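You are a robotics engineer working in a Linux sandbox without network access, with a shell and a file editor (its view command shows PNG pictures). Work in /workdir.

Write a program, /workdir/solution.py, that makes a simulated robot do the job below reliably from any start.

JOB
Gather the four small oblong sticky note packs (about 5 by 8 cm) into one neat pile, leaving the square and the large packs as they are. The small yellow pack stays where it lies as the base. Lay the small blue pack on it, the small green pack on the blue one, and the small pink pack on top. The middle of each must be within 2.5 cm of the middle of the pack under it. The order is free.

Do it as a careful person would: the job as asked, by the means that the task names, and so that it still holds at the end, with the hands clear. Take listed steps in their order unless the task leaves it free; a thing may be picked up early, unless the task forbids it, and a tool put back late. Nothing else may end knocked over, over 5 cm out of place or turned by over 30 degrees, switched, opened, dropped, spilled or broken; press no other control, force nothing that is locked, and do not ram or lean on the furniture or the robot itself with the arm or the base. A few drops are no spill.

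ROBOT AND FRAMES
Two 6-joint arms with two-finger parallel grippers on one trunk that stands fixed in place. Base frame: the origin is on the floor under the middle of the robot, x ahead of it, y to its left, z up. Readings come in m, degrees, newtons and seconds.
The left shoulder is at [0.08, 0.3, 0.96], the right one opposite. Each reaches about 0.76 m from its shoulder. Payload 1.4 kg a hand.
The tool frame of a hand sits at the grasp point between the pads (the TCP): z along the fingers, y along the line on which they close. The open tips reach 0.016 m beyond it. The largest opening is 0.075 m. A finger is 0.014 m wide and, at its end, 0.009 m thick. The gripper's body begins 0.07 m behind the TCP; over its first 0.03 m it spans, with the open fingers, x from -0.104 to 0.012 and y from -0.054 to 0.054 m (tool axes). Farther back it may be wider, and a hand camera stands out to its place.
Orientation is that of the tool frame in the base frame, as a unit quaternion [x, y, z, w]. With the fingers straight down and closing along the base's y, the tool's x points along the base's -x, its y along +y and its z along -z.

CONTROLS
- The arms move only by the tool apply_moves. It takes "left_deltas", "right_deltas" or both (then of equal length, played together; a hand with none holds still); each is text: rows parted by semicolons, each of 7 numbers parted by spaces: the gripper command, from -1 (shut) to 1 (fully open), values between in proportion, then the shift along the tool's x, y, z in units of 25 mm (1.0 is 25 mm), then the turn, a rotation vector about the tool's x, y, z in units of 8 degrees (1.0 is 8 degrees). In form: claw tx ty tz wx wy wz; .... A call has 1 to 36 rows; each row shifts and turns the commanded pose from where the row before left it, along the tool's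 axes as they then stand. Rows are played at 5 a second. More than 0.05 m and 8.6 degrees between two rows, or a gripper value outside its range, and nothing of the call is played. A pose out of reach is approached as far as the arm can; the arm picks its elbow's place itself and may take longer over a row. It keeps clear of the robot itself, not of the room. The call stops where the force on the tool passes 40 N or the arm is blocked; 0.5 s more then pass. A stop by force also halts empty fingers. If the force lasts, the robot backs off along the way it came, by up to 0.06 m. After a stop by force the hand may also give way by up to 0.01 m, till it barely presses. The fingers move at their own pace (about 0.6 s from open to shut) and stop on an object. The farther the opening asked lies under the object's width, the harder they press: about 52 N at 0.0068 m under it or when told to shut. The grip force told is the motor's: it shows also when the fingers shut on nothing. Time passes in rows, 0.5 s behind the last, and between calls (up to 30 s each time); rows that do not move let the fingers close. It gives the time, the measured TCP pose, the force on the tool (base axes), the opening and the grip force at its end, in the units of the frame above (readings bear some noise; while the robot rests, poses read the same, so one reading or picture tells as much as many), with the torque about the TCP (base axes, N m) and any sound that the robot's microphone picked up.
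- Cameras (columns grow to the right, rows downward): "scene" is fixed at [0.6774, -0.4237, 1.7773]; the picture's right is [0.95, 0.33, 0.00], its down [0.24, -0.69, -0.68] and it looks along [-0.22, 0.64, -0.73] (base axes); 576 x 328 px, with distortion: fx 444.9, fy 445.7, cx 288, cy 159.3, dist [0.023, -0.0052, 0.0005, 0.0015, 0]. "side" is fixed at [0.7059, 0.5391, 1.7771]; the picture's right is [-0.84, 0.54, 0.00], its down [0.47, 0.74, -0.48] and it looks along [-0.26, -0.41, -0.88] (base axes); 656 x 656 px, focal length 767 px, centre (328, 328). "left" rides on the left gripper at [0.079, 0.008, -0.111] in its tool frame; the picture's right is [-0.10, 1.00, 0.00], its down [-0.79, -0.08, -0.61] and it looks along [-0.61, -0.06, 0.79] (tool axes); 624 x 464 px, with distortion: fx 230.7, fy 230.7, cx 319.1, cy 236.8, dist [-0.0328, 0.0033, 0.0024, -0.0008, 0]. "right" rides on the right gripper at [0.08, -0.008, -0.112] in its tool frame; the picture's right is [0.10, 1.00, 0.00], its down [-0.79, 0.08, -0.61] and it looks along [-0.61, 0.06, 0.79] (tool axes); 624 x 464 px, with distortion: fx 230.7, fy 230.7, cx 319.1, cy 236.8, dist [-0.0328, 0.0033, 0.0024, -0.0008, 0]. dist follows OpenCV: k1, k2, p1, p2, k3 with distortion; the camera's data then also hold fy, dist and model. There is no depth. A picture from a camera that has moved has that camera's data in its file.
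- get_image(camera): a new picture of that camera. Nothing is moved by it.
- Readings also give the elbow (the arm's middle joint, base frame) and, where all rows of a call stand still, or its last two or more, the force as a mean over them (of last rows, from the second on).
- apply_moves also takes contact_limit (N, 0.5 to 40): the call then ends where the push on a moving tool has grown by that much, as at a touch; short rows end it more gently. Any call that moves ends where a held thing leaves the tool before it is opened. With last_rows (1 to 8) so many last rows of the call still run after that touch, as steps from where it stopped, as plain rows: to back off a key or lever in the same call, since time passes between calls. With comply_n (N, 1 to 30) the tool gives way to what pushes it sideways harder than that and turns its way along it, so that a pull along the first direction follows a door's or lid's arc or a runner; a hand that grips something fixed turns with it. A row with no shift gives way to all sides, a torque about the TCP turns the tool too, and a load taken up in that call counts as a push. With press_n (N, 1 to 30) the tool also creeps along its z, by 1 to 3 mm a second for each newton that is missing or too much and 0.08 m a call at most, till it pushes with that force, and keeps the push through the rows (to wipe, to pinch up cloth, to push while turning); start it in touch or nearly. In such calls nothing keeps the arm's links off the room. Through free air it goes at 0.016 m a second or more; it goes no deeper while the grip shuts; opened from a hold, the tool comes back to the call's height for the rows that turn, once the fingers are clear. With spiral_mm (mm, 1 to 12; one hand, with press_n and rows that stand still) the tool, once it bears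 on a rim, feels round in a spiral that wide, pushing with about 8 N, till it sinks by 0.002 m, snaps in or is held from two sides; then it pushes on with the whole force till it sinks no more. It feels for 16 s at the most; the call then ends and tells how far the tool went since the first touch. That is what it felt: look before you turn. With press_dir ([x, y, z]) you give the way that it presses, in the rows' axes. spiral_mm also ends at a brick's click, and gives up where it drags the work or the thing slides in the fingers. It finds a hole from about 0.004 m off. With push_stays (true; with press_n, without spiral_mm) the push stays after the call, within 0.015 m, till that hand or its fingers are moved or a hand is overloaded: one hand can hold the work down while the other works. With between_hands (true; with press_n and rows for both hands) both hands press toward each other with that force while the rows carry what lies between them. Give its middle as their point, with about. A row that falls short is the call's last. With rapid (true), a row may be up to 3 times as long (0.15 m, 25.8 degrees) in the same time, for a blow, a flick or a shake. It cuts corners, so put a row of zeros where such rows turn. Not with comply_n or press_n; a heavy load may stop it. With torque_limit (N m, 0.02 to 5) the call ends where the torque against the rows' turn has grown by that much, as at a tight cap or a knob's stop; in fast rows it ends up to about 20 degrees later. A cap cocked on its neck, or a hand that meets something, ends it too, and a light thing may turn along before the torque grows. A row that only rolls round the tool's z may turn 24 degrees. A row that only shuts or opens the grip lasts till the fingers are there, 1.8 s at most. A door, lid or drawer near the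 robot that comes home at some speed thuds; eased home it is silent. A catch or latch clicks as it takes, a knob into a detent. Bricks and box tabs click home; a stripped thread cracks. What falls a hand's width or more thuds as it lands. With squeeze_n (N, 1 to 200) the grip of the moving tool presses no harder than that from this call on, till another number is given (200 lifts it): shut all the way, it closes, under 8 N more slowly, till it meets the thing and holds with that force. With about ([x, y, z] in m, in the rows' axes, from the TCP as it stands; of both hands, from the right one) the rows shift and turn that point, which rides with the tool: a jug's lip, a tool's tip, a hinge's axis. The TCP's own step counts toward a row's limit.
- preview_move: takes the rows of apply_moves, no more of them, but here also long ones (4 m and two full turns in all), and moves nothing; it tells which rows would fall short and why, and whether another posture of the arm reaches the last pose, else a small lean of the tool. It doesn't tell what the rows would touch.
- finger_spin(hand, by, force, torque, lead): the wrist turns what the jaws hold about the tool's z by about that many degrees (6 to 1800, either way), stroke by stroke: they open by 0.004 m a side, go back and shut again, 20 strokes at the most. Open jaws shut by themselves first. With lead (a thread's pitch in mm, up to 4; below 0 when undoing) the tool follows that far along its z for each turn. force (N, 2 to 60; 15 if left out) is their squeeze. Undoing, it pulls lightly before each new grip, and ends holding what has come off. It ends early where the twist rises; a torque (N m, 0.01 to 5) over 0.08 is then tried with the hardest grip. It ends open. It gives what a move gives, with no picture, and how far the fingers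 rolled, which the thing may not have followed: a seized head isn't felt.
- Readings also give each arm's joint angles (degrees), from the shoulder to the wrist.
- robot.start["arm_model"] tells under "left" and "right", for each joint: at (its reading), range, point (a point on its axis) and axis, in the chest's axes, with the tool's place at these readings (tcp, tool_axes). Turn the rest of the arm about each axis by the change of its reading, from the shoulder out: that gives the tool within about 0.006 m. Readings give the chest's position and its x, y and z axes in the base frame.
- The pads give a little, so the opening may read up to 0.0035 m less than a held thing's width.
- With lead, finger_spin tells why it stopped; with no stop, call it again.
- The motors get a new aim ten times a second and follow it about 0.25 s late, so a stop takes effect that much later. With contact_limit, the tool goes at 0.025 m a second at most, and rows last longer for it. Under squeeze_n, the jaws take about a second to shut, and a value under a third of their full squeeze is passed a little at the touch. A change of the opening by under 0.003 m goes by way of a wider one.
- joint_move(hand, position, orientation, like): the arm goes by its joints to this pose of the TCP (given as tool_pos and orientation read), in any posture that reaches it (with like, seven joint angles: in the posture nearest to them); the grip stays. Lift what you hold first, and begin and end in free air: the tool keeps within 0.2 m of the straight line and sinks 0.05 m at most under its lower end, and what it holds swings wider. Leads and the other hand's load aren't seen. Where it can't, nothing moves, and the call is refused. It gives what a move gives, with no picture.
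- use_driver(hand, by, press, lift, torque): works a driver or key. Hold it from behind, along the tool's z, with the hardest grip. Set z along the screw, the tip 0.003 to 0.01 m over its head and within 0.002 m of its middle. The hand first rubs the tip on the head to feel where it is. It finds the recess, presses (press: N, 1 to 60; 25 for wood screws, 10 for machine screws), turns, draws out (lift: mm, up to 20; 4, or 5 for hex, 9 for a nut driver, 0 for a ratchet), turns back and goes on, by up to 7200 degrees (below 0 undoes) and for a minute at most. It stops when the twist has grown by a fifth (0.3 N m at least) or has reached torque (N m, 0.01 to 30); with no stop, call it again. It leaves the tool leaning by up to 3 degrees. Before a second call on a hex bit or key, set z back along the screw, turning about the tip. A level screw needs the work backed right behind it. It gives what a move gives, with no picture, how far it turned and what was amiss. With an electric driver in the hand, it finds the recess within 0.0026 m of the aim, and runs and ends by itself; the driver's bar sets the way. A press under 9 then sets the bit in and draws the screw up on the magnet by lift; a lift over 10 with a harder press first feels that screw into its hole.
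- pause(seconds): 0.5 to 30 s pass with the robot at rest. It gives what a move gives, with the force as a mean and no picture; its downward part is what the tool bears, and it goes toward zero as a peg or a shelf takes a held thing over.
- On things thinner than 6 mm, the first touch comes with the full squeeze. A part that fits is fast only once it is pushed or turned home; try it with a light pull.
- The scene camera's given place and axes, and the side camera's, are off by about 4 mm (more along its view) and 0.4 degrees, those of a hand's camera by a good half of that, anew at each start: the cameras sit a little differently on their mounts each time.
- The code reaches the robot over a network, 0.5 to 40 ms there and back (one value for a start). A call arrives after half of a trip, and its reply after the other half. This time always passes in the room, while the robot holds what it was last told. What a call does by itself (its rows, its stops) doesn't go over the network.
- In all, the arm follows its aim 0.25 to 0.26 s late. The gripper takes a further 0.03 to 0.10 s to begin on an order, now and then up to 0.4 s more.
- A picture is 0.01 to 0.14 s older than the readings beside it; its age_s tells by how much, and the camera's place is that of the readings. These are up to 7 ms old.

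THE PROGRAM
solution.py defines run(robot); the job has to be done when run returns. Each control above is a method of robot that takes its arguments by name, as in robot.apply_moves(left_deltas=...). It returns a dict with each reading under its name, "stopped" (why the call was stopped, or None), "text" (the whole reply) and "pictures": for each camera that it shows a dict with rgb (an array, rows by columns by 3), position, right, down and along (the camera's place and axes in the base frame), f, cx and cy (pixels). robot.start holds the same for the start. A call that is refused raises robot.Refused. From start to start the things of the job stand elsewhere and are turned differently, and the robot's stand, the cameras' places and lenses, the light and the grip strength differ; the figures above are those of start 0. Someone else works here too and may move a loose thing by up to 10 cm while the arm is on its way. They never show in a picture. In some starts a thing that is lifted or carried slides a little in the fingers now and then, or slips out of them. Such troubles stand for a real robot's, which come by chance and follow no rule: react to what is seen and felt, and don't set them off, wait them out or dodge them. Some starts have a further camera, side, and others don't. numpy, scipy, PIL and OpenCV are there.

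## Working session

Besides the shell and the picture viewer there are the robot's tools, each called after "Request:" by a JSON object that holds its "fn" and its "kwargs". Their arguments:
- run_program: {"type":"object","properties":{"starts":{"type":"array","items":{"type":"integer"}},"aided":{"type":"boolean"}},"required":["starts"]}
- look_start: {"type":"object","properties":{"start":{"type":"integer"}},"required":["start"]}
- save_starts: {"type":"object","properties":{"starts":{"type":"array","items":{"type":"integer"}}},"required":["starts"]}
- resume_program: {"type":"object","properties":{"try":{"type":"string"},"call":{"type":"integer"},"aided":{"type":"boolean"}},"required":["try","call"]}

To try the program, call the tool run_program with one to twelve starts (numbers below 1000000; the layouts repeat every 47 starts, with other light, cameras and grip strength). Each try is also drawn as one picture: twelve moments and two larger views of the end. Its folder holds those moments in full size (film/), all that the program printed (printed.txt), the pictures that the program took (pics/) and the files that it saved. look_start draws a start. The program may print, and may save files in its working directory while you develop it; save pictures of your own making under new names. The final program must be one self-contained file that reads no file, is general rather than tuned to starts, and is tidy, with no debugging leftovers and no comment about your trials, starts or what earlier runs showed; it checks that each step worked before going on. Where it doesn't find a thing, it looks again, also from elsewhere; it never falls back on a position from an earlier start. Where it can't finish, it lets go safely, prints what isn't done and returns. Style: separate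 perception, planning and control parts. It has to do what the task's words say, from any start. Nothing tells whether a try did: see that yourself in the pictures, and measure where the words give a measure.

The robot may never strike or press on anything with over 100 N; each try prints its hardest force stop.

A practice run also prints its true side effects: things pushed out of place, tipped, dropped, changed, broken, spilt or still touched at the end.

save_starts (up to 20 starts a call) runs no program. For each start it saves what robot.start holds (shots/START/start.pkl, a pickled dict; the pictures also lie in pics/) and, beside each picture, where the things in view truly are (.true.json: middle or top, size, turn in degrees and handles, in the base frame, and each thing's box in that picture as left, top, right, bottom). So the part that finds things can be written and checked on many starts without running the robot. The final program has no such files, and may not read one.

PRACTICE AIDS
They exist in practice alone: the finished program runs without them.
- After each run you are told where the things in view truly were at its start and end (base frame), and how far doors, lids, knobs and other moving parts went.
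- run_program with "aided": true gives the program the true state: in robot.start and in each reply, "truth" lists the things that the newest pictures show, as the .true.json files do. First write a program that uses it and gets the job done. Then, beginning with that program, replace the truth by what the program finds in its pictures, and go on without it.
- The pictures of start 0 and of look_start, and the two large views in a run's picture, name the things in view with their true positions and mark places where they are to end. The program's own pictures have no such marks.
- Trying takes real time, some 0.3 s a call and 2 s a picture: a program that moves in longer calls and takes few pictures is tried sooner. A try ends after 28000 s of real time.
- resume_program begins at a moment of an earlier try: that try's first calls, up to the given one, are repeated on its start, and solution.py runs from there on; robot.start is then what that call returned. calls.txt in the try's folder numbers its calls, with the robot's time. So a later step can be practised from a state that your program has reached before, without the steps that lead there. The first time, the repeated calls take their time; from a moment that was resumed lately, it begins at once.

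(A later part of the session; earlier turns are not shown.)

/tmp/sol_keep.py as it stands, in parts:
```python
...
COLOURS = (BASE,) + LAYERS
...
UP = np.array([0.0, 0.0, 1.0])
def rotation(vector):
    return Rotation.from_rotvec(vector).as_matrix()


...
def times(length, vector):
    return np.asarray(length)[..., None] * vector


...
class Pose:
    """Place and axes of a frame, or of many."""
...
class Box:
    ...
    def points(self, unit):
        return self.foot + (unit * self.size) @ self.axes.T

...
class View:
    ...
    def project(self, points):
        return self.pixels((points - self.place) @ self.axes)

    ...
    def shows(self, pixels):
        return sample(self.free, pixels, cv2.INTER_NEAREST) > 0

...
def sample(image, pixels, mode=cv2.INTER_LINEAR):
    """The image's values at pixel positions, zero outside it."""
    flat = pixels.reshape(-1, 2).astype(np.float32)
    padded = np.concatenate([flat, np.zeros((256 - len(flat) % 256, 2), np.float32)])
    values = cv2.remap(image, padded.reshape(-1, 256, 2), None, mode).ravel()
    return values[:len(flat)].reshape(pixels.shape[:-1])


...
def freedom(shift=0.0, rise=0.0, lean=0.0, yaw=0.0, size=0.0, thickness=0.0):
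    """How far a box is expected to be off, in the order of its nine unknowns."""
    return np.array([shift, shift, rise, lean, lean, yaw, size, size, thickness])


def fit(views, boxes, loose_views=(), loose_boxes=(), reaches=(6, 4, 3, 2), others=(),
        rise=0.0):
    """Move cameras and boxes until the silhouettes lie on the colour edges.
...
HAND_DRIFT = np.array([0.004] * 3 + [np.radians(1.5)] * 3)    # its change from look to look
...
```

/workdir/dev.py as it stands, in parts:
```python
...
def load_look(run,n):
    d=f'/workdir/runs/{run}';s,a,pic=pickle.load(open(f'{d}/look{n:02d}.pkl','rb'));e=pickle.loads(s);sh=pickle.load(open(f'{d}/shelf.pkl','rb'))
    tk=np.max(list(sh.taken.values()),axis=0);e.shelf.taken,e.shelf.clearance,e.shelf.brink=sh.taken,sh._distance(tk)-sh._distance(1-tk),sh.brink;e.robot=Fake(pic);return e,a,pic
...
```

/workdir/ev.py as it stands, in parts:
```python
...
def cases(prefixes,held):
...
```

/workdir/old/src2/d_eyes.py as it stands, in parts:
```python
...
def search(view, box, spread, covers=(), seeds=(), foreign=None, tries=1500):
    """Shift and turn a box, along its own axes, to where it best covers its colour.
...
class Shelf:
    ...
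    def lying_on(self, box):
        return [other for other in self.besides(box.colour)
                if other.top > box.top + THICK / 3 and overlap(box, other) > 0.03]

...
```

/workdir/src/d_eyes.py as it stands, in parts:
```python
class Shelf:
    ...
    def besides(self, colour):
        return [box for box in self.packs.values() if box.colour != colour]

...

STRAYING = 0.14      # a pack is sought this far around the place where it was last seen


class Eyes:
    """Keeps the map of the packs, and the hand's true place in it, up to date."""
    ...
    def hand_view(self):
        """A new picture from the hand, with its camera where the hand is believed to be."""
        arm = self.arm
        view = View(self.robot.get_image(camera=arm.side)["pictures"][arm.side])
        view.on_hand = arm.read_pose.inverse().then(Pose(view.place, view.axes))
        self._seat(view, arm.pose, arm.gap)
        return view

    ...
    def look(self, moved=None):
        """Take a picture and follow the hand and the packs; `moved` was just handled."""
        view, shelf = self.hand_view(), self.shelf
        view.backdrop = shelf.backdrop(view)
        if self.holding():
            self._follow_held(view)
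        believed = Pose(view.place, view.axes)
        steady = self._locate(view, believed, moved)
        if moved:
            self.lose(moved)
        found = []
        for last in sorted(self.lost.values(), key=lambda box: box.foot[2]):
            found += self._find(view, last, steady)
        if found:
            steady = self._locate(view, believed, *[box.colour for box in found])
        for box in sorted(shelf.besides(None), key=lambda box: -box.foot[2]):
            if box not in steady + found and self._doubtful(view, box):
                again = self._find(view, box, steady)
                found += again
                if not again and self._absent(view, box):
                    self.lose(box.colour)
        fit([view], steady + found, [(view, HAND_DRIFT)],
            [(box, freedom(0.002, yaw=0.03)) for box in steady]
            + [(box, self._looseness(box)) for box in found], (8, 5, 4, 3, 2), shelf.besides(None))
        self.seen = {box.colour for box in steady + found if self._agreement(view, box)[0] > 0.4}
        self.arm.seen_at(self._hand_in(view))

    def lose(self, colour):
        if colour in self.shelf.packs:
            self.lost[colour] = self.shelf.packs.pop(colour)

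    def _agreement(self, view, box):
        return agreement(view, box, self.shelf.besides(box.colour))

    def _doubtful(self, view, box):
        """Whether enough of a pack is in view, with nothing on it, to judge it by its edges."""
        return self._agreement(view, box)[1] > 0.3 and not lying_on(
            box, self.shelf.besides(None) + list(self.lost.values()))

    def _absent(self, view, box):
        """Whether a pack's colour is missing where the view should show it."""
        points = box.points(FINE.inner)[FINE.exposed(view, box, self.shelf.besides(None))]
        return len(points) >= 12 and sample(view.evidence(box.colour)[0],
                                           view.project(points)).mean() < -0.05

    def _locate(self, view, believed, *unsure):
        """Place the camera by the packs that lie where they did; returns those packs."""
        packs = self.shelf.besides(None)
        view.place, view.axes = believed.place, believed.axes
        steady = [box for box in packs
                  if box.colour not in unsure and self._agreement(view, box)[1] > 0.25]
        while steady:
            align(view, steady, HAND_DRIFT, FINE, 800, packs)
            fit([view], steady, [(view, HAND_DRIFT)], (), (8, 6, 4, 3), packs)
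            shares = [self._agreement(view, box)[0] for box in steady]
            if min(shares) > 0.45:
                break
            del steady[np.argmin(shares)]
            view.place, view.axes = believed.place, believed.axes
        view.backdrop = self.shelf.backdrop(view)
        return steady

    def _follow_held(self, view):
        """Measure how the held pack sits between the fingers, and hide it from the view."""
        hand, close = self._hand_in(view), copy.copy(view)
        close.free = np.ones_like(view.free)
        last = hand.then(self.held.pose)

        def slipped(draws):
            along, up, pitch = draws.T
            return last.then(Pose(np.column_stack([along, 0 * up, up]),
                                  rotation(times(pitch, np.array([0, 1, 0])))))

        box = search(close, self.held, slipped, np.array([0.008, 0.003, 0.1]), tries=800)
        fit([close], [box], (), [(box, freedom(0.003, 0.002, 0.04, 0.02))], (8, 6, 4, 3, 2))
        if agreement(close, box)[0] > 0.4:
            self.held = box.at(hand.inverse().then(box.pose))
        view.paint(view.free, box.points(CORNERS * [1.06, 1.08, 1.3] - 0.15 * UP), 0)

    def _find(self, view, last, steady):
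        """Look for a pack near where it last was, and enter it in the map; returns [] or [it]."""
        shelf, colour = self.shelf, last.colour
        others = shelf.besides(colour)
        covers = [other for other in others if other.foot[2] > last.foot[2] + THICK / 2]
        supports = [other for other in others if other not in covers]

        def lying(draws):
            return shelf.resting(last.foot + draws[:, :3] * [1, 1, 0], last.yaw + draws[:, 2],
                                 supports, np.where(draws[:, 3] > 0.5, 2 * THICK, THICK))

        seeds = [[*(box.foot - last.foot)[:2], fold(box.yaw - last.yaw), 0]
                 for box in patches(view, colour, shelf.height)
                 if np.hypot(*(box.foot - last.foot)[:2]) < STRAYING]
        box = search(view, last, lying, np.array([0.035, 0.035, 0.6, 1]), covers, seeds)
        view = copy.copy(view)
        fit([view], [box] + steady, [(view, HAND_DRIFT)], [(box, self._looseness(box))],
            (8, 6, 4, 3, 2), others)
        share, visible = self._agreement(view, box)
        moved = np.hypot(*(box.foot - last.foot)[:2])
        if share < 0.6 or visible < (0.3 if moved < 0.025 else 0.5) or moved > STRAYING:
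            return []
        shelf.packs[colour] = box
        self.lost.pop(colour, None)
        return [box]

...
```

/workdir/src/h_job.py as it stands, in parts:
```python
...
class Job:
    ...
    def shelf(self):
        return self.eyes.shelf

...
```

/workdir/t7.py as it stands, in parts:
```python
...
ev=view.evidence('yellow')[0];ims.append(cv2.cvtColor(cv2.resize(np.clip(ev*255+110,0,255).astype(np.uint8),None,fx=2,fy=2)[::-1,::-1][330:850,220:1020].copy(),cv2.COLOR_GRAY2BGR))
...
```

View /workdir/m.png

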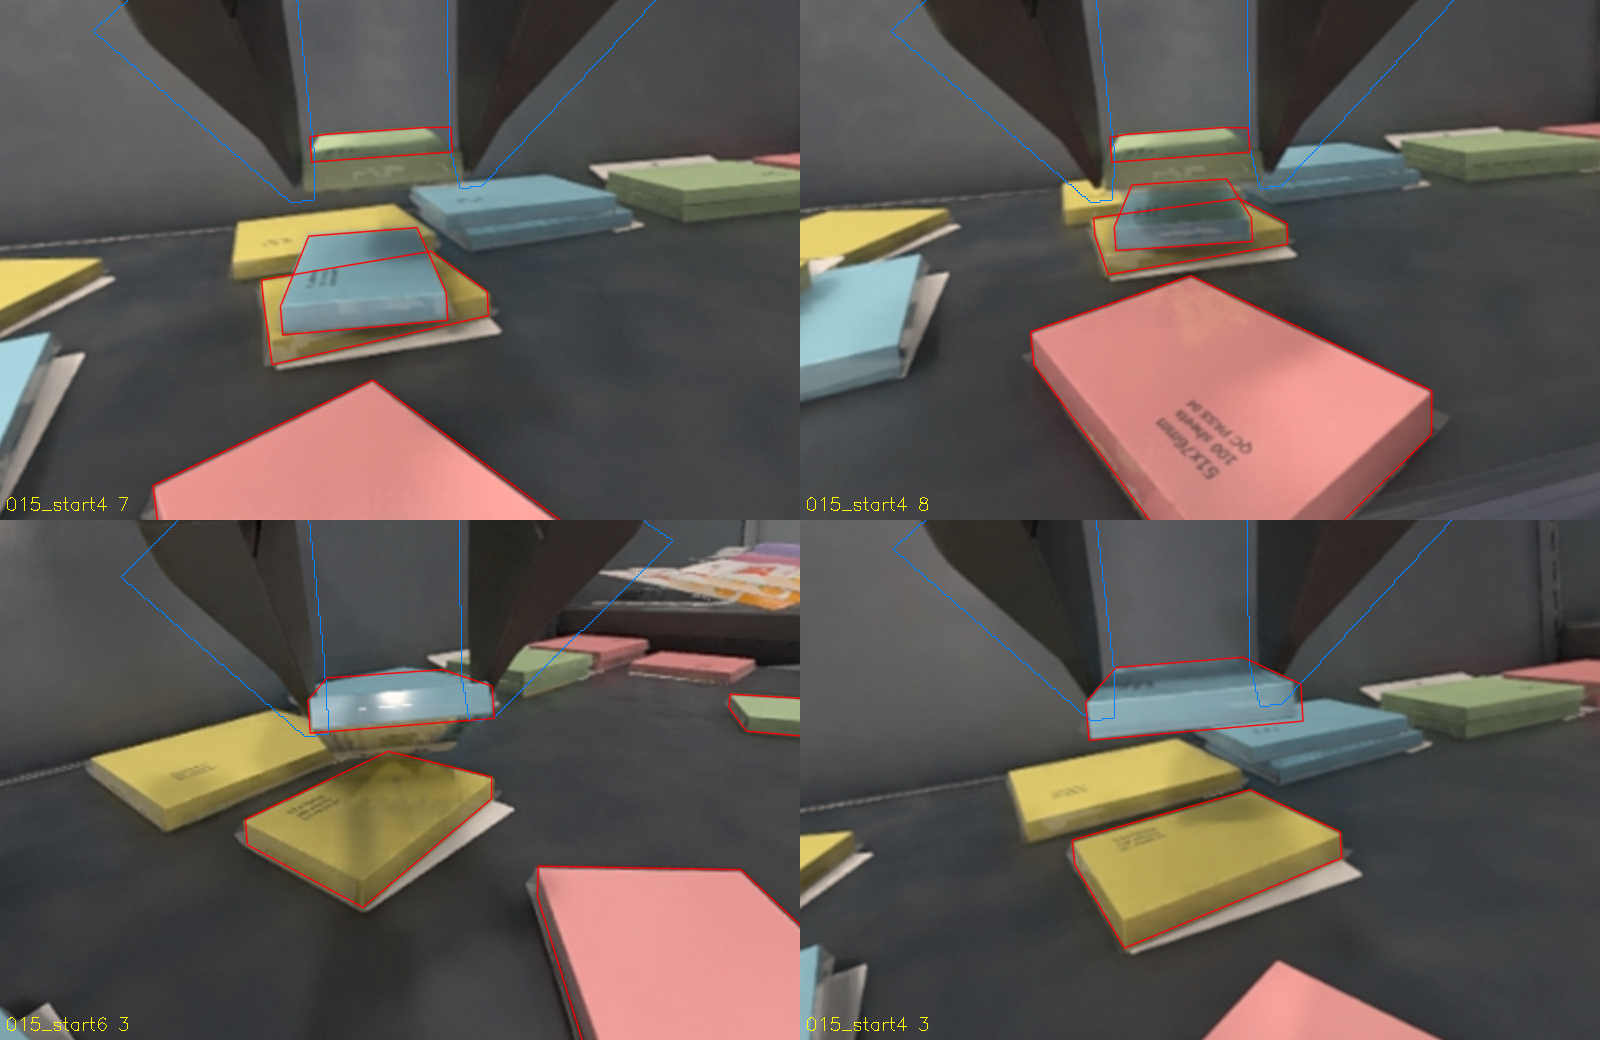

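```bash
cd /workdir; sed -i "s/^OFF=.*/OFF={'blue':(0,0),'yellow':(0,.004),'green':(.003,0),'pink':(0,.003)}/" ev.py
cat > /tmp/tint.py <<'EOF'
import sys;sys.path.insert(0,'/workdir')
from dev import *
import ev,collections
R=collections.defaultdict(list)
for run,n in ev.cases(['014','015','023'],True):
    e,a,pic=load_look(run,n)
    if run=='015_start4' and n==8: continue
    v=e.hand_view();b=e.carried;c=b.colour
    s=np.sign((v.place-b.foot)@b.axes[:,0])
    face=sample(v.tint[c],v.project(b.points(np.array([[s*.5,y,.5] for y in np.linspace(-.35,.35,9)]))))
    bg=sample(v.tint[c],v.project(b.points(np.array([[-s*.5,y,2.5] for y in np.linspace(-.35,.35,9)]))))
    R[c].append((np.median(face),np.median(bg)))
for c,r in R.items(): r=np.array(r)*100;print(c,'face',np.sort(r[:,0]).round().astype(int),'bg',np.sort(r[:,1])[-4:])
EOF
python /tmp/tint.py; export OMP_NUM_THREADS=1 OPENBLAS_NUM_THREADS=1; python ev.py hp 014 015 023
```

```text
blue face [ 0  0 12 14 15 16 16 16 17 17 17 17 17 18 18 19] bg [2.5 3.1 3.3 3.7]
green face [ 0  0  7 14 15 16 16 18 18 20 20 21 22 22 23 24 25 25 27 27 27 28 29] bg [0.  0.1 0.1 0.4]
pink face [14 23 23 24 24 26 27 28 28 28 29 29 29 30 30 31 31] bg [0.  0.  0.6 0.8]
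held 57 of 57 mean [-0.2 -0.4  0.4] rms [4.3 1.4 2. ]
   ('015_start4', 8) [22.5 -1.7  1.4  3. ]
   ('015_start4', 7) [19.1 -2.9  3.5  3. ]
   ('015_start6', 3) [-1.   0.9 12.9  3. ]
   ('023_start13', 3) [-5.5 -7.2  4.6  2. ]
   ('015_start4', 3) [-5.  -0.3 -0.5  1. ]
   ('023_start12', 7) [-3.1 -2.8  0.4  3. ]
pile 1 80 mean [-0.9 -0.1] rms [2.4 1.3]
pile 2 56 mean [-0.2  0. ] rms [0.8 1. ]
pile 3 34 mean [-0.2  0.1] rms [0.7 0.9]
   ('023_start13', 13) [-8.9 -3.7  0.   1. ]
   ('023_start13', 12) [-8.9 -3.7  0.   1. ]
   ('023_start13', 4) [-8.  -3.2  0.   1. ]
   ('023_start13', 8) [-7.7 -3.3  0.   1. ]
   ('014_start27', 4) [-5.5 -6.   0.   1. ]
   ('014_start27', 13) [-4.6  0.7  0.   1. ]
   ('014_start27', 14) [-4.5  0.5  0.   1. ]
   ('014_start27', 9) [-4.4  0.8  0.   1. ]
```

```bash
cd /workdir; python - <<'EOF'
def sub(f,a,b):
    s=open(f).read();assert s.count(a)==1,(f,a,s.count(a));open(f,'w').write(s.replace(a,b))
f='src/d_eyes.py'
sub(f,'''        close.free = np.ones_like(view.free)
''','''        close.free = np.ones_like(view.free)
        close.tint = {colour: 1.4 * tint for colour, tint in view.tint.items()}   # it is in shade
''')
sub(f,'''            if box not in steady + found and self._doubtful(view, box):
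                again = self._find(view, box, steady)
                found += again
                if not again and self._absent(view, box):
                    self.lose(box.colour)
''','''            if box in steady + found or self._agreement(view, box)[1] < 0.25:
                continue
            if lying_on(box, shelf.besides(None) + list(self.lost.values())):
                steady += self._follow_covered(view, box)
            elif again := self._find(view, box, steady):
                found += again
            elif self._absent(view, box):
                self.lose(box.colour)
''')
s=open(f).read()
a=s.index('    def _doubtful');b=s.index('    def _absent')
s=s[:a]+s[b:]
s=s.replace('''    def _find(self, view, last, steady):''','''    def _follow_covered(self, view, last):
        """Measure anew a pack that was nudged under another; returns [] or [it]."""
        others = self.shelf.besides(last.colour)

        def nudged(draws):
            return Pose(last.foot + draws * [1, 1, 0], rotation(times(draws[:, 2], UP)) @ last.axes)

        box = search(view, last, nudged, np.array([0.005, 0.005, 0.08]), lying_on(last, others),
                     tries=400)
        fit([view], [box], (), [(box, freedom(0.004, yaw=0.06))], (5, 4, 3, 2), others)
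        if self._agreement(view, box)[0] < 0.6:
            return []
        self.shelf.packs[box.colour] = box
        return [box]

    def _find(self, view, last, steady):''')
s=s.replace('''            fit([view], steady, [(view, HAND_DRIFT)], (), (8, 6, 4, 3), packs)
            shares = [self._agreement(view, box)[0] for box in steady]
''','''            trial = [copy.copy(box) for box in steady]
            fit([view], trial, [(view, HAND_DRIFT)], [(box, UNSURE) for box in trial],
                (12, 8, 6, 4, 3), [box for box in packs if box not in steady])
            shares = [self._agreement(view, box)[0] for box in trial]
''').replace('''[(box, freedom(0.002, yaw=0.03)) for box in steady]''','''[(box, UNSURE) for box in steady]''').replace('''where it was last seen

''','''where it was last seen
UNSURE = freedom(0.002, yaw=0.03)            # how well the map knows a pack that hasn't moved

''',1)
open(f,'w').write(s)
EOF
sed -n '/^STRAYING/,+3p' src/d_eyes.py; export OMP_NUM_THREADS=1 OPENBLAS_NUM_THREADS=1; python ev.py hp 014 015 023
```

```text
STRAYING = 0.14      # a pack is sought this far around the place where it was last seen
UNSURE = freedom(0.002, yaw=0.03)            # how well the map knows a pack that hasn't moved


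held 57 of 57 mean [-0.5 -0.5  0.5] rms [3.8 1.9 2.2]
   ('015_start4', 8) [22.9 -1.7  1.4  3. ]
   ('015_start6', 3) [-2.6  2.4 14.7  3. ]
   ('015_start4', 7) [ 9.7 -2.8  4.3  3. ]
   ('014_start0', 3) [-4.3 -9.3  1.3  2. ]
   ('023_start13', 3) [-5.  -7.2  4.   2. ]
   ('015_start4', 3) [-5.7 -0.1 -0.4  1. ]
pile 1 80 mean [-0.3 -0. ] rms [1.2 1.3]
pile 2 56 mean [-0.4 -0.1] rms [0.9 0.9]
pile 3 34 mean [0.  0.2] rms [0.8 1. ]
   ('014_start27', 4) [-4.7 -6.   0.   1. ]
   ('014_start5', 12) [0.6 4.4 0.  1. ]
   ('014_start5', 13) [0.5 3.7 0.  1. ]
   ('023_start13', 12) [ 2.9  1.9 -1.   3. ]
   ('023_start13', 12) [-3.1 -1.5  0.   2. ]
   ('014_start27', 9) [-1.9 -2.7  0.   1. ]
   ('015_start8', 11) [3.2 0.1 0.  1. ]
   ('023_start12', 4) [2.6 1.6 0.  1. ]
```

```bash
cd /workdir; cat > /tmp/face.py <<'EOF'
import sys;sys.path.insert(0,'/workdir')
from dev import *
import ev,collections,multiprocessing as mp
def one(c):
    cv2.setNumThreads(1)
    e,a,pic=load_look(*c);e.look(*a);v=e.hand_view();R=[]
    for b in e.shelf.besides(None):
        if b.colour not in e.seen or lying_on(b,e.shelf.besides(None)): continue
        top=np.median(sample(v.tint[b.colour],v.project(b.points(np.array([[x,y,1] for x in(-.3,0,.3) for y in (-.3,0,.3)])))))
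        for ax in (0,1):
            s=np.sign((v.place-b.foot)@b.axes[:,ax]);u=np.zeros((7,3));u[:,ax]=s*.5;u[:,1-ax]=np.linspace(-.3,.3,7);u[:,2]=.5
            P=b.points(u);d=v.place-P[3];cos=s*d@b.axes[:,ax]/np.linalg.norm(d);px=v.project(P)
            t=px[-1]-px[0];t/=np.linalg.norm(t);w=v.project(P[3]+UP*.0045)-v.project(P[3]-UP*.0045);w=abs(t[0]*w[1]-t[1]*w[0])
            if cos>0 and w>3.5 and v.shows(px).all(): R.append((COLOURS.index(b.colour),cos,np.median(sample(v.tint[b.colour],px))/top,ax))
    return R
C=[c for c in ev.cases(['014','015','023'],False)+ev.cases(['014','015','023'],True) if c[1]<=7 and c[1] not in(1,5)]
with mp.Pool(2) as p: R=np.array(sum(p.map(one,C),[]))
for k in range(4):
  for lo,hi in((0,.2),(.2,.3),(.3,.4),(.4,.55),(.55,1)):
    r=R[(R[:,0]==k)&(R[:,1]>=lo)&(R[:,1]<hi),2]
    if len(r): print(COLOURS[k],lo,hi,len(r),(np.percentile(r,[0,25,50,75,100])*100).round())
EOF
export OMP_NUM_THREADS=1 OPENBLAS_NUM_THREADS=1; python /tmp/face.py; python t7.py 014_start0:3
```

```text
yellow 0 0.2 3 [54. 55. 55. 64. 72.]
yellow 0.2 0.3 5 [ 18.  53.  71.  89. 102.]
yellow 0.3 0.4 3 [ 29.  49.  69.  85. 100.]
yellow 0.4 0.55 18 [ 31.  55.  86.  93. 102.]
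yellow 0.55 1 25 [ 33.  56.  78.  92. 233.]
blue 0 0.2 5 [16. 23. 53. 58. 58.]
blue 0.2 0.3 4 [ 1. 25. 46. 66. 86.]
blue 0.3 0.4 5 [ 0. 16. 29. 48. 51.]
blue 0.4 0.55 11 [ 0. 63. 66. 79. 87.]
blue 0.55 1 54 [ 16.  70.  77.  84. 134.]
green 0 0.2 7 [ 45.  57.  65.  88. 106.]
green 0.2 0.3 3 [ 71.  75.  78.  90. 101.]
green 0.3 0.4 1 [39. 39. 39. 39. 39.]
green 0.4 0.55 4 [ 24.  36.  55.  78. 101.]
green 0.55 1 32 [ 39.  65.  85.  92. 108.]
pink 0 0.2 4 [69. 69. 81. 94. 96.]
pink 0.2 0.3 3 [19. 57. nan nan nan]
pink 0.3 0.4 5 [29. 55. 85. 96. 96.]
pink 0.4 0.55 12 [ 45.  85.  90. 103. 118.]
pink 0.55 1 22 [ 46.  51.  60.  81. 119.]
believed [651.1 379.6  55.4] [('yellow', array([ 2., 73.])), ('green', array([0., 0.])), ('pink', array([ 0., 53.]))]
aligned [656.1 370.9  55.3] [('yellow', array([42., 81.])), ('green', array([0., 0.])), ('pink', array([39., 51.]))]
fit [655.6 371.9  55.1] [('yellow', array([69., 77.])), ('green', array([0., 0.])), ('pink', array([100.,  52.]))]/tmp/face.py:14: RuntimeWarning: divide by zero encountered in scalar divide
  if cos>0 and w>3.5 and v.shows(px).all(): R.append((COLOURS.index(b.colour),cos,np.median(sample(v.tint[b.colour],px))/top,ax))
numpy/lib/_function_base_impl.py:4671: RuntimeWarning: invalid value encountered in subtract
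  diff_b_a = subtract(b, a)
numpy/lib/_function_base_impl.py:4673: RuntimeWarning: invalid value encountered in multiply
  lerp_interpolation = asanyarray(add(a, diff_b_a * t, out=out))
numpy/lib/_function_base_impl.py:4674: RuntimeWarning: invalid value encountered in subtract
  subtract(b, diff_b_a * (1 - t), out=lerp_interpolation, where=t >= 0.5,
```

View /workdir/m.png

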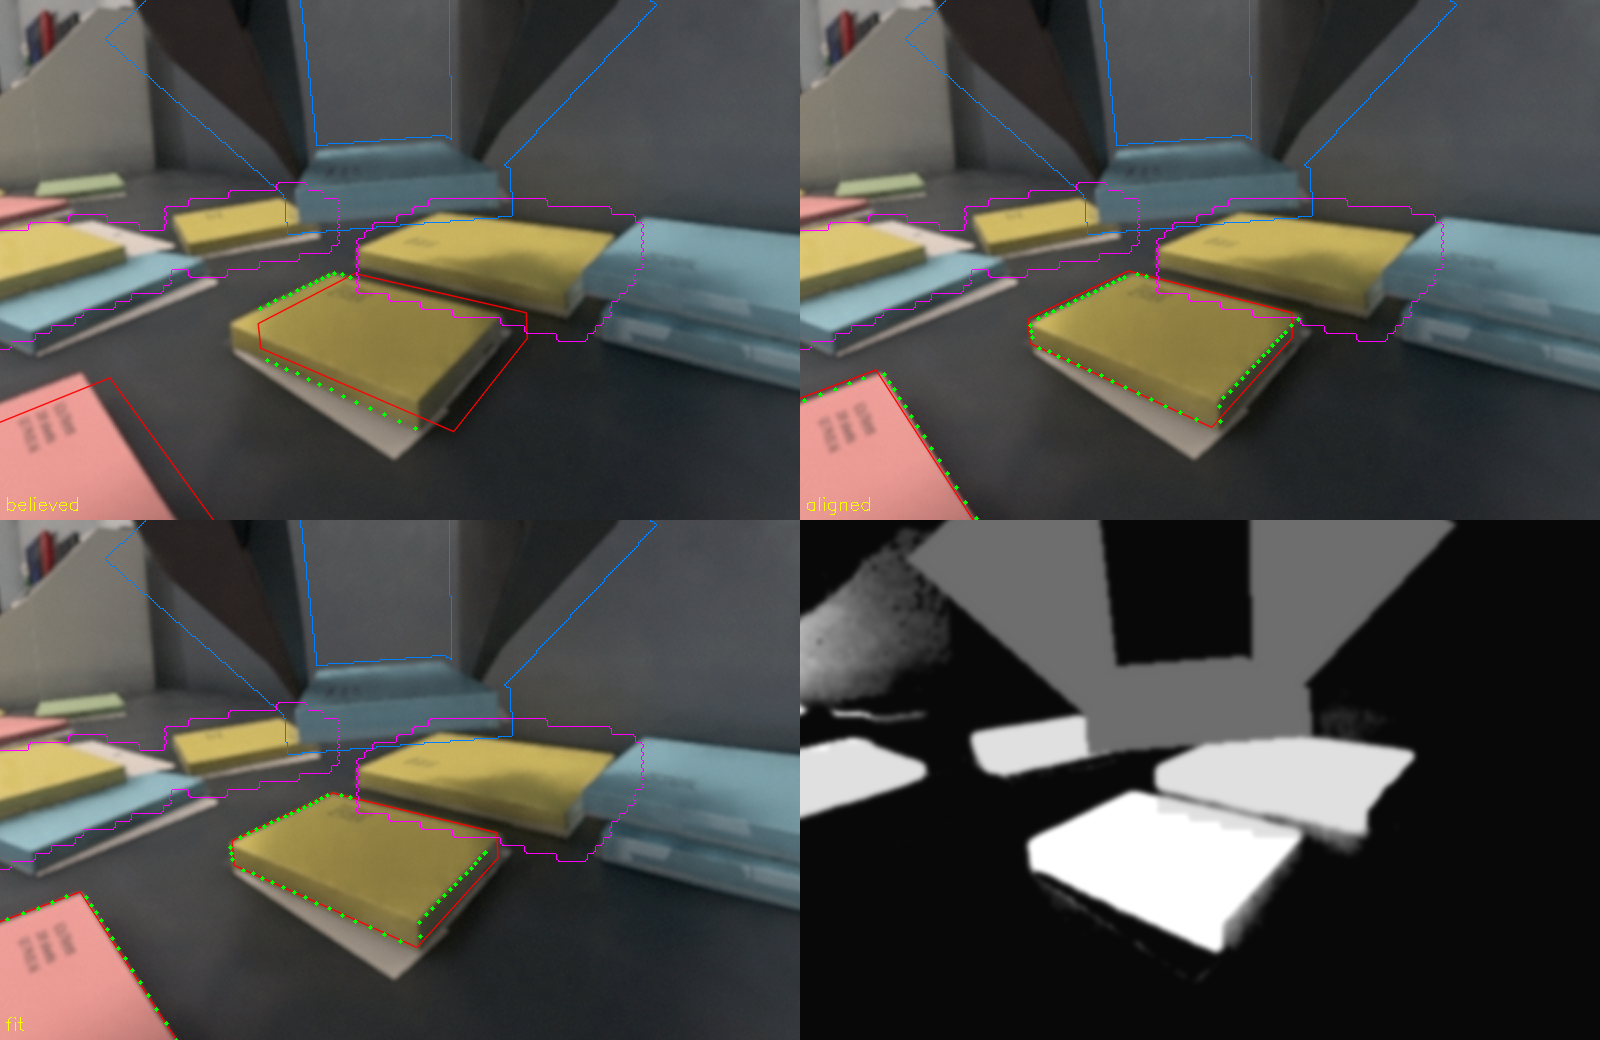

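```bash
cd /workdir && wc -l src/*.py && cat src/a_head.py src/b_vision.py
```

```text
   58 src/a_head.py
  412 src/b_vision.py
  104 src/c_scene.py
  298 src/d_eyes.py
  116 src/e_kin.py
  180 src/f_plan.py
  157 src/g_arm.py
  268 src/h_job.py
 1593 total
import copy

import cv2
import numpy as np
from numpy.lib.stride_tricks import sliding_window_view
from scipy.spatial.transform import Rotation

BASE = "yellow"
LAYERS = ("blue", "green", "pink")           # from the bottom up
COLOURS = (BASE,) + LAYERS
PAPER = np.array([0.076, 0.051, 0.009])      # the coloured block of a small pack
WRAPPED = np.array([0.079, 0.054, 0.010])    # the same with its film
THICK = WRAPPED[2]
UP = np.array([0.0, 0.0, 1.0])


def rotation(vector):
    return Rotation.from_rotvec(vector).as_matrix()


def direction(angle):
    return np.stack([np.cos(angle), np.sin(angle), np.zeros_like(angle)], -1)


def times(length, vector):
    return np.asarray(length)[..., None] * vector


def combinations(*choices):
    """Every combination of the choices, as one flat array per choice."""
    return [grid.ravel() for grid in np.meshgrid(*choices, indexing="ij")]


def fold(angle):
    """An angle between two undirected lines, within a quarter turn of zero."""
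    return (angle + np.pi / 2) % np.pi - np.pi / 2


class Pose:
    """Place and axes of a frame, or of many."""

    def __init__(self, place, axes):
        self.place, self.axes = np.array(place, float), np.array(axes, float)

    def apply(self, points):
        return self.place + np.einsum("...ij,...j->...i", self.axes, points)

    def then(self, inner):
        """The outer pose of a frame that is given within this one."""
        return Pose(self.apply(inner.place), self.axes @ inner.axes)

    def inverse(self):
        return Pose(-self.place @ self.axes, self.axes.T)


class Unfinished(Exception):
    """The job can't be taken any further."""


# ---------------------------------------------------------------------------
# Perception: pictures, box models and their fit
# ---------------------------------------------------------------------------

HUES = {"pink": (-35, 22), "yellow": (36, 68), "green": (72, 150), "blue": (172, 216)}
CORNERS = np.array([[x, y, z] for x in (-.5, .5) for y in (-.5, .5) for z in (0., 1.)])


class Box:
    """A pack: the middle of its underside, its axes and its size."""

    def __init__(self, colour, foot, axes, size):
        self.colour = colour
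        self.foot = np.array(foot, float)
        self.axes = np.array(axes, float)
        self.size = np.array(size, float)

    @property
    def yaw(self):
        return np.arctan2(self.axes[1, 0], self.axes[0, 0])

    @property
    def lean(self):
        return np.arccos(min(1.0, abs(self.axes[2, 2])))

    @property
    def top(self):
        return self.points(CORNERS)[:, 2].max()

    @property
    def pose(self):
        return Pose(self.foot, self.axes)

    def at(self, pose):
        return Box(self.colour, pose.place, pose.axes, self.size)

    def flat_at(self, height):
        return self.at(Pose([*self.foot[:2], height], rotation(UP * self.yaw)))

    def points(self, unit):
        return self.foot + (unit * self.size) @ self.axes.T

    def gap_to(self, points):
        """Level distance of points from the box's outline (negative inside)."""
        local = (np.asarray(points)[..., :2] - self.foot[:2]) @ rotation(UP * self.yaw)[:2, :2]
        over = np.abs(local) - self.size[:2] / 2
        return np.linalg.norm(np.maximum(over, 0), axis=-1) + np.minimum(over.max(-1), 0)

    def entry(self, origin, rays, grow=0.0):
        """Share of each ray's length at which it enters the box (inf for a miss)."""
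        start = (origin - self.foot) @ self.axes - UP * self.size[2] / 2
        slope = rays @ self.axes
        slope = np.where(np.abs(slope) < 1e-9, 1e-9, slope)
        half = self.size / 2 + grow
        one, two = (-half - start) / slope, (half - start) / slope
        near, far = np.minimum(one, two).max(1), np.maximum(one, two).min(1)
        return np.where((near < far) & (near > 0), near, np.inf)


class View:
    """A picture with its camera, and how strongly each pixel shows each pack colour."""

    def __init__(self, picture):
        self.place = np.array(picture["position"], float)
        self.axes = Rotation.from_matrix(np.column_stack(
            [picture["right"], picture["down"], picture["along"]])).as_matrix()
        self.focal = np.array([picture["f"], picture.get("fy", picture["f"])])
        self.centre = np.array([picture["cx"], picture["cy"]]) - 0.5
        self.dist = np.array(picture.get("dist", np.zeros(5)), float)
        self.rgb = self._balanced(np.asarray(picture["rgb"]))
        self.free = np.ones(self.rgb.shape[:2], np.uint8)   # 0 where the hand is in the way
        self.tint, self.strength, self.chroma = self._tints(self.rgb)
        self.backdrop = dict.fromkeys(COLOURS, 0 * self.free)   # 1 where a large pack should show

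    @staticmethod
    def _balanced(rgb):
        image = rgb.astype(np.float32) / 255
        pixels = image[::3, ::3].reshape(-1, 3)
        high = pixels.max(1)
        grey = pixels[(high > 0.12) & (high < 0.95) & (pixels.min(1) > 0.65 * high)]
        if len(grey) > 100:
            image /= np.median(grey / grey.mean(1, keepdims=True), axis=0)
        return image

    @staticmethod
    def _tints(image):
        """Per colour, a measure that discounts shade and one that does not; and the chroma."""
        image = cv2.GaussianBlur(image, (0, 0), 0.6)
        red, green, blue = cv2.split(image)
        hue, saturation, value = cv2.split(cv2.cvtColor(image, cv2.COLOR_RGB2HSV))
        chroma = np.array([red - (green + blue) / 2, 0.87 * (green - blue)]) / (value + 0.4)
        tint, strength = {}, {}
        for colour, (low, high) in HUES.items():
            off = np.abs((hue - (low + high) / 2 + 180) % 360 - 180)
            window = np.clip(((high - low) / 2 - off) / 8 + 0.5, 0, 1)
            strength[colour] = saturation * value * window * (1.5 if colour == "green" else 1)
            tint[colour] = strength[colour] / (value + 0.4)
        return tint, strength, chroma

    def project(self, points):
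        return self.pixels((points - self.place) @ self.axes)

    def pixels(self, local):
        flat = np.clip(local[..., :2] / np.maximum(local[..., 2:], 1e-4), -2.5, 2.5)
        x, y = flat[..., 0], flat[..., 1]
        k1, k2, p1, p2, k3 = self.dist
        r2 = x * x + y * y
        gain = 1 + r2 * (k1 + r2 * (k2 + r2 * k3))
        bent = np.stack([x * gain + 2 * p1 * x * y + p2 * (r2 + 2 * x * x),
                         y * gain + 2 * p2 * x * y + p1 * (r2 + 2 * y * y)], -1)
        return bent * self.focal + self.centre

    def on_plane(self, pixels, height):
        """Where the pixels' rays meet a level plane (nan where they don't)."""
        flat = cv2.undistortPoints(((pixels - self.centre) / self.focal).reshape(-1, 1, 2),
                                   np.eye(3), self.dist).reshape(-1, 2)
        rays = np.column_stack([flat, np.ones(len(flat))]) @ self.axes.T
        drop = np.where(rays[:, 2] < -0.05, rays[:, 2], np.nan)
        return self.place + rays * ((height - self.place[2]) / drop)[:, None]

    def shows(self, pixels):
        return sample(self.free, pixels, cv2.INTER_NEAREST) > 0

    def evidence(self, colour, covers=()):
        """Two images: how far a pixel speaks for lying within a pack, and for lying beside it."""
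        shown = (np.clip(self.tint[colour] / 0.1 - 0.3, 0, 1) - 0.4) * self.free
        for cover in covers:
            self.paint(shown, cover.points(CORNERS), 0)
        explained = np.maximum(shown, 0) * self.backdrop[colour]
        return [cv2.GaussianBlur(image, (0, 0), 1.2)
                for image in (shown - 0.25 * explained, explained - shown)]

    def paint(self, image, points, value):
        """Fill the picture of the points' hull, unless it reaches behind the camera."""
        if ((points - self.place) @ self.axes[:, 2]).min() > 0.01:
            cv2.fillConvexPoly(image, cv2.convexHull(self.project(points).astype(np.int32)), value)


def sample(image, pixels, mode=cv2.INTER_LINEAR):
    """The image's values at pixel positions, zero outside it."""
    flat = pixels.reshape(-1, 2).astype(np.float32)
    padded = np.concatenate([flat, np.zeros((256 - len(flat) % 256, 2), np.float32)])
    values = cv2.remap(image, padded.reshape(-1, 256, 2), None, mode).ravel()
    return values[:len(flat)].reshape(pixels.shape[:-1])


class Outline:
    """Points along a box's silhouette in a view, and the colour edges found near them."""

    def __init__(self, view, box, others, reach):
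        self.view, self.box = view, box
        self.unit, self.normal = self._silhouette()
        self.length = len(self.unit)
        points = box.points(self.unit)
        pixels = view.project(points)
        beyond = pixels + 3 * self.normal
        seen = (view.shows(beyond) & view.shows(pixels - 3 * self.normal)
                & (sample(view.backdrop[box.colour], beyond, cv2.INTER_NEAREST) == 0))
        rays = points - view.place
        for other in others:
            if other is not box and np.linalg.norm(other.foot - box.foot) < 0.25:
                entry = other.entry(view.place, rays, 0.001)
                seen &= entry > 0.995 if other.colour != box.colour else np.isinf(entry)
        self.unit, self.normal, pixels = self.unit[seen], self.normal[seen], pixels[seen]
        self.visible = len(self.unit)
        offset, found = self._edges(pixels, reach)
        self.unit, self.normal = self.unit[found], self.normal[found]
        self.edge = pixels[found] + offset[found, None] * self.normal

    def _silhouette(self):
        corners = self.box.points(CORNERS)
        units, normals = [np.zeros((0, 3))], [np.zeros((0, 2))]
        if ((corners - self.view.place) @ self.view.axes[:, 2]).min() > 0.01:
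            local = (corners - self.view.place) @ self.view.axes
            hull = cv2.convexHull((local[:, :2] / local[:, 2:] * 100).astype(np.float32),
                                  returnPoints=False).ravel()
            pixels = self.view.pixels(local)
            for a, b in zip(hull, np.roll(hull, -1)):
                length = np.linalg.norm(pixels[b] - pixels[a])
                count = int(np.clip((length - 2) / 3, 0, 14))
                if count:
                    share = (np.arange(count) + 1.0) / (count + 1)
                    along = (pixels[b] - pixels[a]) / length
                    units.append(CORNERS[a] + share[:, None] * (CORNERS[b] - CORNERS[a]))
                    normals.append(np.tile([along[1], -along[0]], (count, 1)))
        return np.concatenate(units), np.concatenate(normals)

    def _edges(self, pixels, reach):
        """Along each outward normal: the clearest change of chroma at which the colour ends."""
        steps = np.arange(-reach - 4.5, reach + 4.6, 0.5)
        line = pixels[:, None] + steps[:, None] * self.normal[:, None]
        tint = sliding_window_view(sample(self.view.tint[self.box.colour], line), 17, axis=1)
        chroma = sliding_window_view(sample(self.view.chroma[0], line)
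                                     + 1j * sample(self.view.chroma[1], line), 17, axis=1)
        change = np.abs(chroma[..., 5:8].mean(2) - chroma[..., 9:12].mean(2))
        inside = tint[..., :7].max(2)
        ending = (inside > 0.06) * (1 - tint[..., 11:14].mean(2) / (inside + 1e-6))
        steps = steps[8:-8]
        peak = (change[:, 1:-1] >= change[:, :-2]) & (change[:, 1:-1] > change[:, 2:])
        merit = peak * (change * ending * (ending > 0.3) * (change > 0.03)
                        * (1 - 0.5 * np.abs(steps) / reach))[:, 1:-1]
        best, rows = merit.argmax(1) + 1, np.arange(len(pixels))
        before, at, after = (change[rows, best + shift] for shift in (-1, 0, 1))
        offset = steps[best] + 0.25 * (after - before) / np.maximum(2 * at - before - after, 1e-6)
        return offset - EDGE_BIAS, merit.max(1) > 0

    def misfit(self):
        return ((self.view.project(self.box.points(self.unit)) - self.edge) * self.normal).sum(1)

    def support(self):
        """How many silhouette points lie on an edge."""
        distance = np.linalg.norm(self.box.points(self.unit) - self.view.place, axis=1)
        return (np.abs(self.misfit()) < np.maximum(1.5, 0.0012 * self.view.focal[0] / distance)).sum()


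EDGE_BIAS = 0.3     # pixels by which a bright pack spreads over a dark ground


def freedom(shift=0.0, rise=0.0, lean=0.0, yaw=0.0, size=0.0, thickness=0.0):
    """How far a box is expected to be off, in the order of its nine unknowns."""
    return np.array([shift, shift, rise, lean, lean, yaw, size, size, thickness])


def fit(views, boxes, loose_views=(), loose_boxes=(), reaches=(6, 4, 3, 2), others=(),
        rise=0.0):
    """Move cameras and boxes until the silhouettes lie on the colour edges.

    loose_views and loose_boxes pair those that may move with their expected errors;
    with `rise`, all boxes may also go up or down together. Returns that common rise.
    """
    slot, spreads = {}, [np.array([rise])]
    for thing, spread in list(loose_views) + list(loose_boxes):
        slot[id(thing)] = sum(len(s) for s in spreads)
        spreads.append(np.asarray(spread, float))
    spread = np.concatenate(spreads)
    total = np.zeros(len(spread))
    for reach in reaches:
        outlines = [Outline(view, box, list(boxes) + list(others), reach)
                    for view in views for box in boxes]
        outlines = [outline for outline in outlines if len(outline.unit)]
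        for _ in range(3 if outlines else 0):
            matrix, vector = np.eye(len(spread)), -total
            for outline in outlines:
                index, slopes = _slopes(outline, slot)
                slopes = slopes * spread[index]
                misfit = outline.misfit()
                weight = 1 / (1 + (misfit / (0.3 * reach + 0.2)) ** 2) ** 2
                matrix[np.ix_(index, index)] += slopes.T @ (slopes * weight[:, None])
                vector[index] -= slopes.T @ (misfit * weight)
            step = np.linalg.solve(matrix, vector)
            total += step
            step *= spread
            for view, _ in loose_views:
                part = step[slot[id(view)]:]
                view.place = view.place + part[:3]
                view.axes = rotation(part[3:6]) @ view.axes
            for box, _ in loose_boxes:
                part = step[slot[id(box)]:]
                box.foot = box.foot + part[:3]
                box.axes = rotation(part[3:6]) @ box.axes
                box.size = np.maximum(box.size + part[6:9], 0.004)
            for box in boxes:
                box.foot = box.foot + UP * step[0]
    return total[0] * rise


def _slopes(outline, slot):
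    """Which unknowns an outline's misfits depend on, and how."""
    view, box = outline.view, outline.box
    points = box.points(outline.unit)
    moved = view.project(points[:, None] + 1e-5 * np.eye(3)) - view.project(points)[:, None]
    pull = (moved * outline.normal[:, None]).sum(2) / 1e-5
    index, columns = [0], [pull[:, 2:]]
    if id(view) in slot:
        index += range(slot[id(view)], slot[id(view)] + 6)
        columns += [-pull, -np.cross(points - view.place, pull)]
    if id(box) in slot:
        index += range(slot[id(box)], slot[id(box)] + 9)
        columns += [pull, np.cross(points - box.foot, pull), pull @ box.axes * outline.unit]
    return index, np.hstack(columns)


def patches(view, colour, height):
    """Boxes standing at `height`, as first guesses for the patches of one colour."""
    strength = view.strength[colour] * view.free
    guesses = []
    for level in (0.07, 0.11, 0.16, 0.22, 0.29, 0.37):
        mask = cv2.morphologyEx((strength > level).astype(np.uint8), cv2.MORPH_OPEN,
                                np.ones((3, 3), np.uint8))
        for contour in cv2.findContours(mask, cv2.RETR_EXTERNAL, cv2.CHAIN_APPROX_NONE)[0]:
            area = cv2.contourArea(contour)
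            if area < 40:
                continue
            points = view.on_plane(contour[:, 0].astype(float), height + PAPER[2] * 0.6)
            if not np.isfinite(points).all():
                continue
            flat = (points[:, :2] * 1000).astype(np.float32)
            middle, sides, angle = cv2.minAreaRect(flat)
            if (min(sides) < 28 or max(sides) > 165 or np.hypot(*middle) > 1100
                    or cv2.contourArea(flat) < 0.6 * sides[0] * sides[1]):
                continue
            yaw = np.radians(angle + (90 if sides[1] > sides[0] else 0))
            box = Box(colour, [middle[0] / 1000, middle[1] / 1000, height], rotation(UP * yaw),
                      [max(sides) / 1000, min(sides) / 1000, PAPER[2]])
            if not any(alike(box, guess, 0.007) for guess in guesses):
                guesses.append(box)
    return guesses


def alike(first, second, tolerance):
    """Whether two boxes have much the same outline."""
    corners = first.points(CORNERS)[:, None, :2] - second.points(CORNERS)[:, :2]
    return np.linalg.norm(corners, axis=2).min(1).max() < tolerance


def clearness(view, box):
    """Share of a box's whole silhouette on which its colour ends at no other pack's."""
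    outline = Outline(view, box, (), 2)
    if outline.length < 8:
        return 0.0
    beyond = outline.edge + 3 * outline.normal
    bare = np.max([sample(tint, beyond) for tint in view.tint.values()], axis=0) < 0.1
    return ((np.abs(outline.misfit()) < 1.5) * (0.4 + 0.6 * bare)).sum() / outline.length


def filled(view, box):
    """Share of the visible top of a box that has its colour."""
    grid = np.linspace(-0.35, 0.35, 5)
    pixels = view.project(box.points(np.array([[x, y, 1.0] for x in grid for y in grid])))
    seen = view.shows(pixels)
    return (sample(view.tint[box.colour], pixels[seen]) > 0.05).mean() if seen.any() else 0.0



def agreement(view, box, others=()):
    """Share of a box's visible silhouette that lies on edges, and the share that is visible."""
    outline = Outline(view, box, others, 4)
    return outline.support() / max(outline.visible, 1), outline.visible / max(outline.length, 1)


class Probes:
    """Points within a box and on rings around it, in units of its size."""

    def __init__(self, along, across, layers, rings):
        self.inner = np.column_stack(combinations(along, across, layers))
        ring = [point for end, side in rings
                for point in [(0.8 * x, y) for x in along[::2] for y in (-side, side)]
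                + [(x, 0.8 * y) for x in (-end, end) for y in across[::2]]]
        self.points = np.concatenate([self.inner] + [np.insert(ring, 2, z, 1) for z in (0, 1)])

    def coverage(self, evidence, pixels, exposed=True):
        """For many pictures of the points: how well a colour fills the box and ends with it."""
        within, beside = map(sample, evidence, np.split(pixels, [len(self.inner)], axis=1))
        return (within * exposed).sum(1) + beside.reshape(len(pixels), 2, -1).max(1).sum(1)

    def exposed(self, view, box, others):
        """Which of the inner points a view shows."""
        points = box.points(self.inner)
        seen = view.shows(view.project(points))
        for other in others:
            if other is not box:
                seen &= other.entry(view.place, points - view.place, 0.001) > 1
        return seen


FINE = Probes([-.47, -.32, -.16, 0, .16, .32, .47], [-.455, -.25, 0, .25, .455], [.15, .85],
              [(.533, .55), (.62, .68)])
COARSE = Probes([-.38, 0, .38], [-.33, 0, .33], [.7], [(.64, .7)])


def evolve(score, spread, tries, seeds=()):
    """The best of some unknowns around zero, by a random search that narrows."""
    random = np.random.default_rng(0)
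    draws = random.normal(size=(tries, len(spread))) * spread
    draws[:len(seeds) + 1] = [0 * spread, *seeds]
    for narrowing in (0.4, 0.28, 0.18, 0.11, 0.06, 0.03):
        draws = np.repeat(draws[np.argsort(-score(draws))[:tries // 40]], 40, axis=0)
        fresh = np.arange(len(draws)) % 40 > 0
        draws[fresh] += random.normal(size=draws[fresh].shape) * spread * narrowing
    return draws[score(draws).argmax()]


def align(view, boxes, spread, probes, tries, others=()):
    """Coarse search for the camera pose under which the boxes cover their colours."""
    evidence = {colour: view.evidence(colour) for colour in {box.colour for box in boxes}}
    shown = [probes.exposed(view, box, others) for box in boxes]

    def score(draws):
        axes = rotation(draws[:, 3:]) @ view.axes
        total = -0.004 * len(probes.points) * ((draws / spread) ** 2).sum(1)
        for box, seen in zip(boxes, shown):
            local = (box.points(probes.points) - view.place - draws[:, None, :3]) @ axes
            total += probes.coverage(evidence[box.colour], view.pixels(local), seen)
        return total

    best = evolve(score, spread, tries)
    view.place, view.axes = view.place + best[:3], rotation(best[3:]) @ view.axes


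def search(view, box, poses, spread, covers=(), seeds=(), tries=1200):
    """The box where it best covers its colour; `poses` turns rows of unknowns into poses."""
    evidence = view.evidence(box.colour, covers)

    def score(draws):
        pose = poses(draws)
        points = pose.place[:, None] + FINE.points * box.size @ pose.axes.transpose(0, 2, 1)
        return (FINE.coverage(evidence, view.project(points))
                - 0.8 * np.linalg.norm(draws / spread, axis=1))

    pose = poses(evolve(score, spread, tries, seeds)[None])
    return box.at(Pose(pose.place[0], pose.axes[0]))
```

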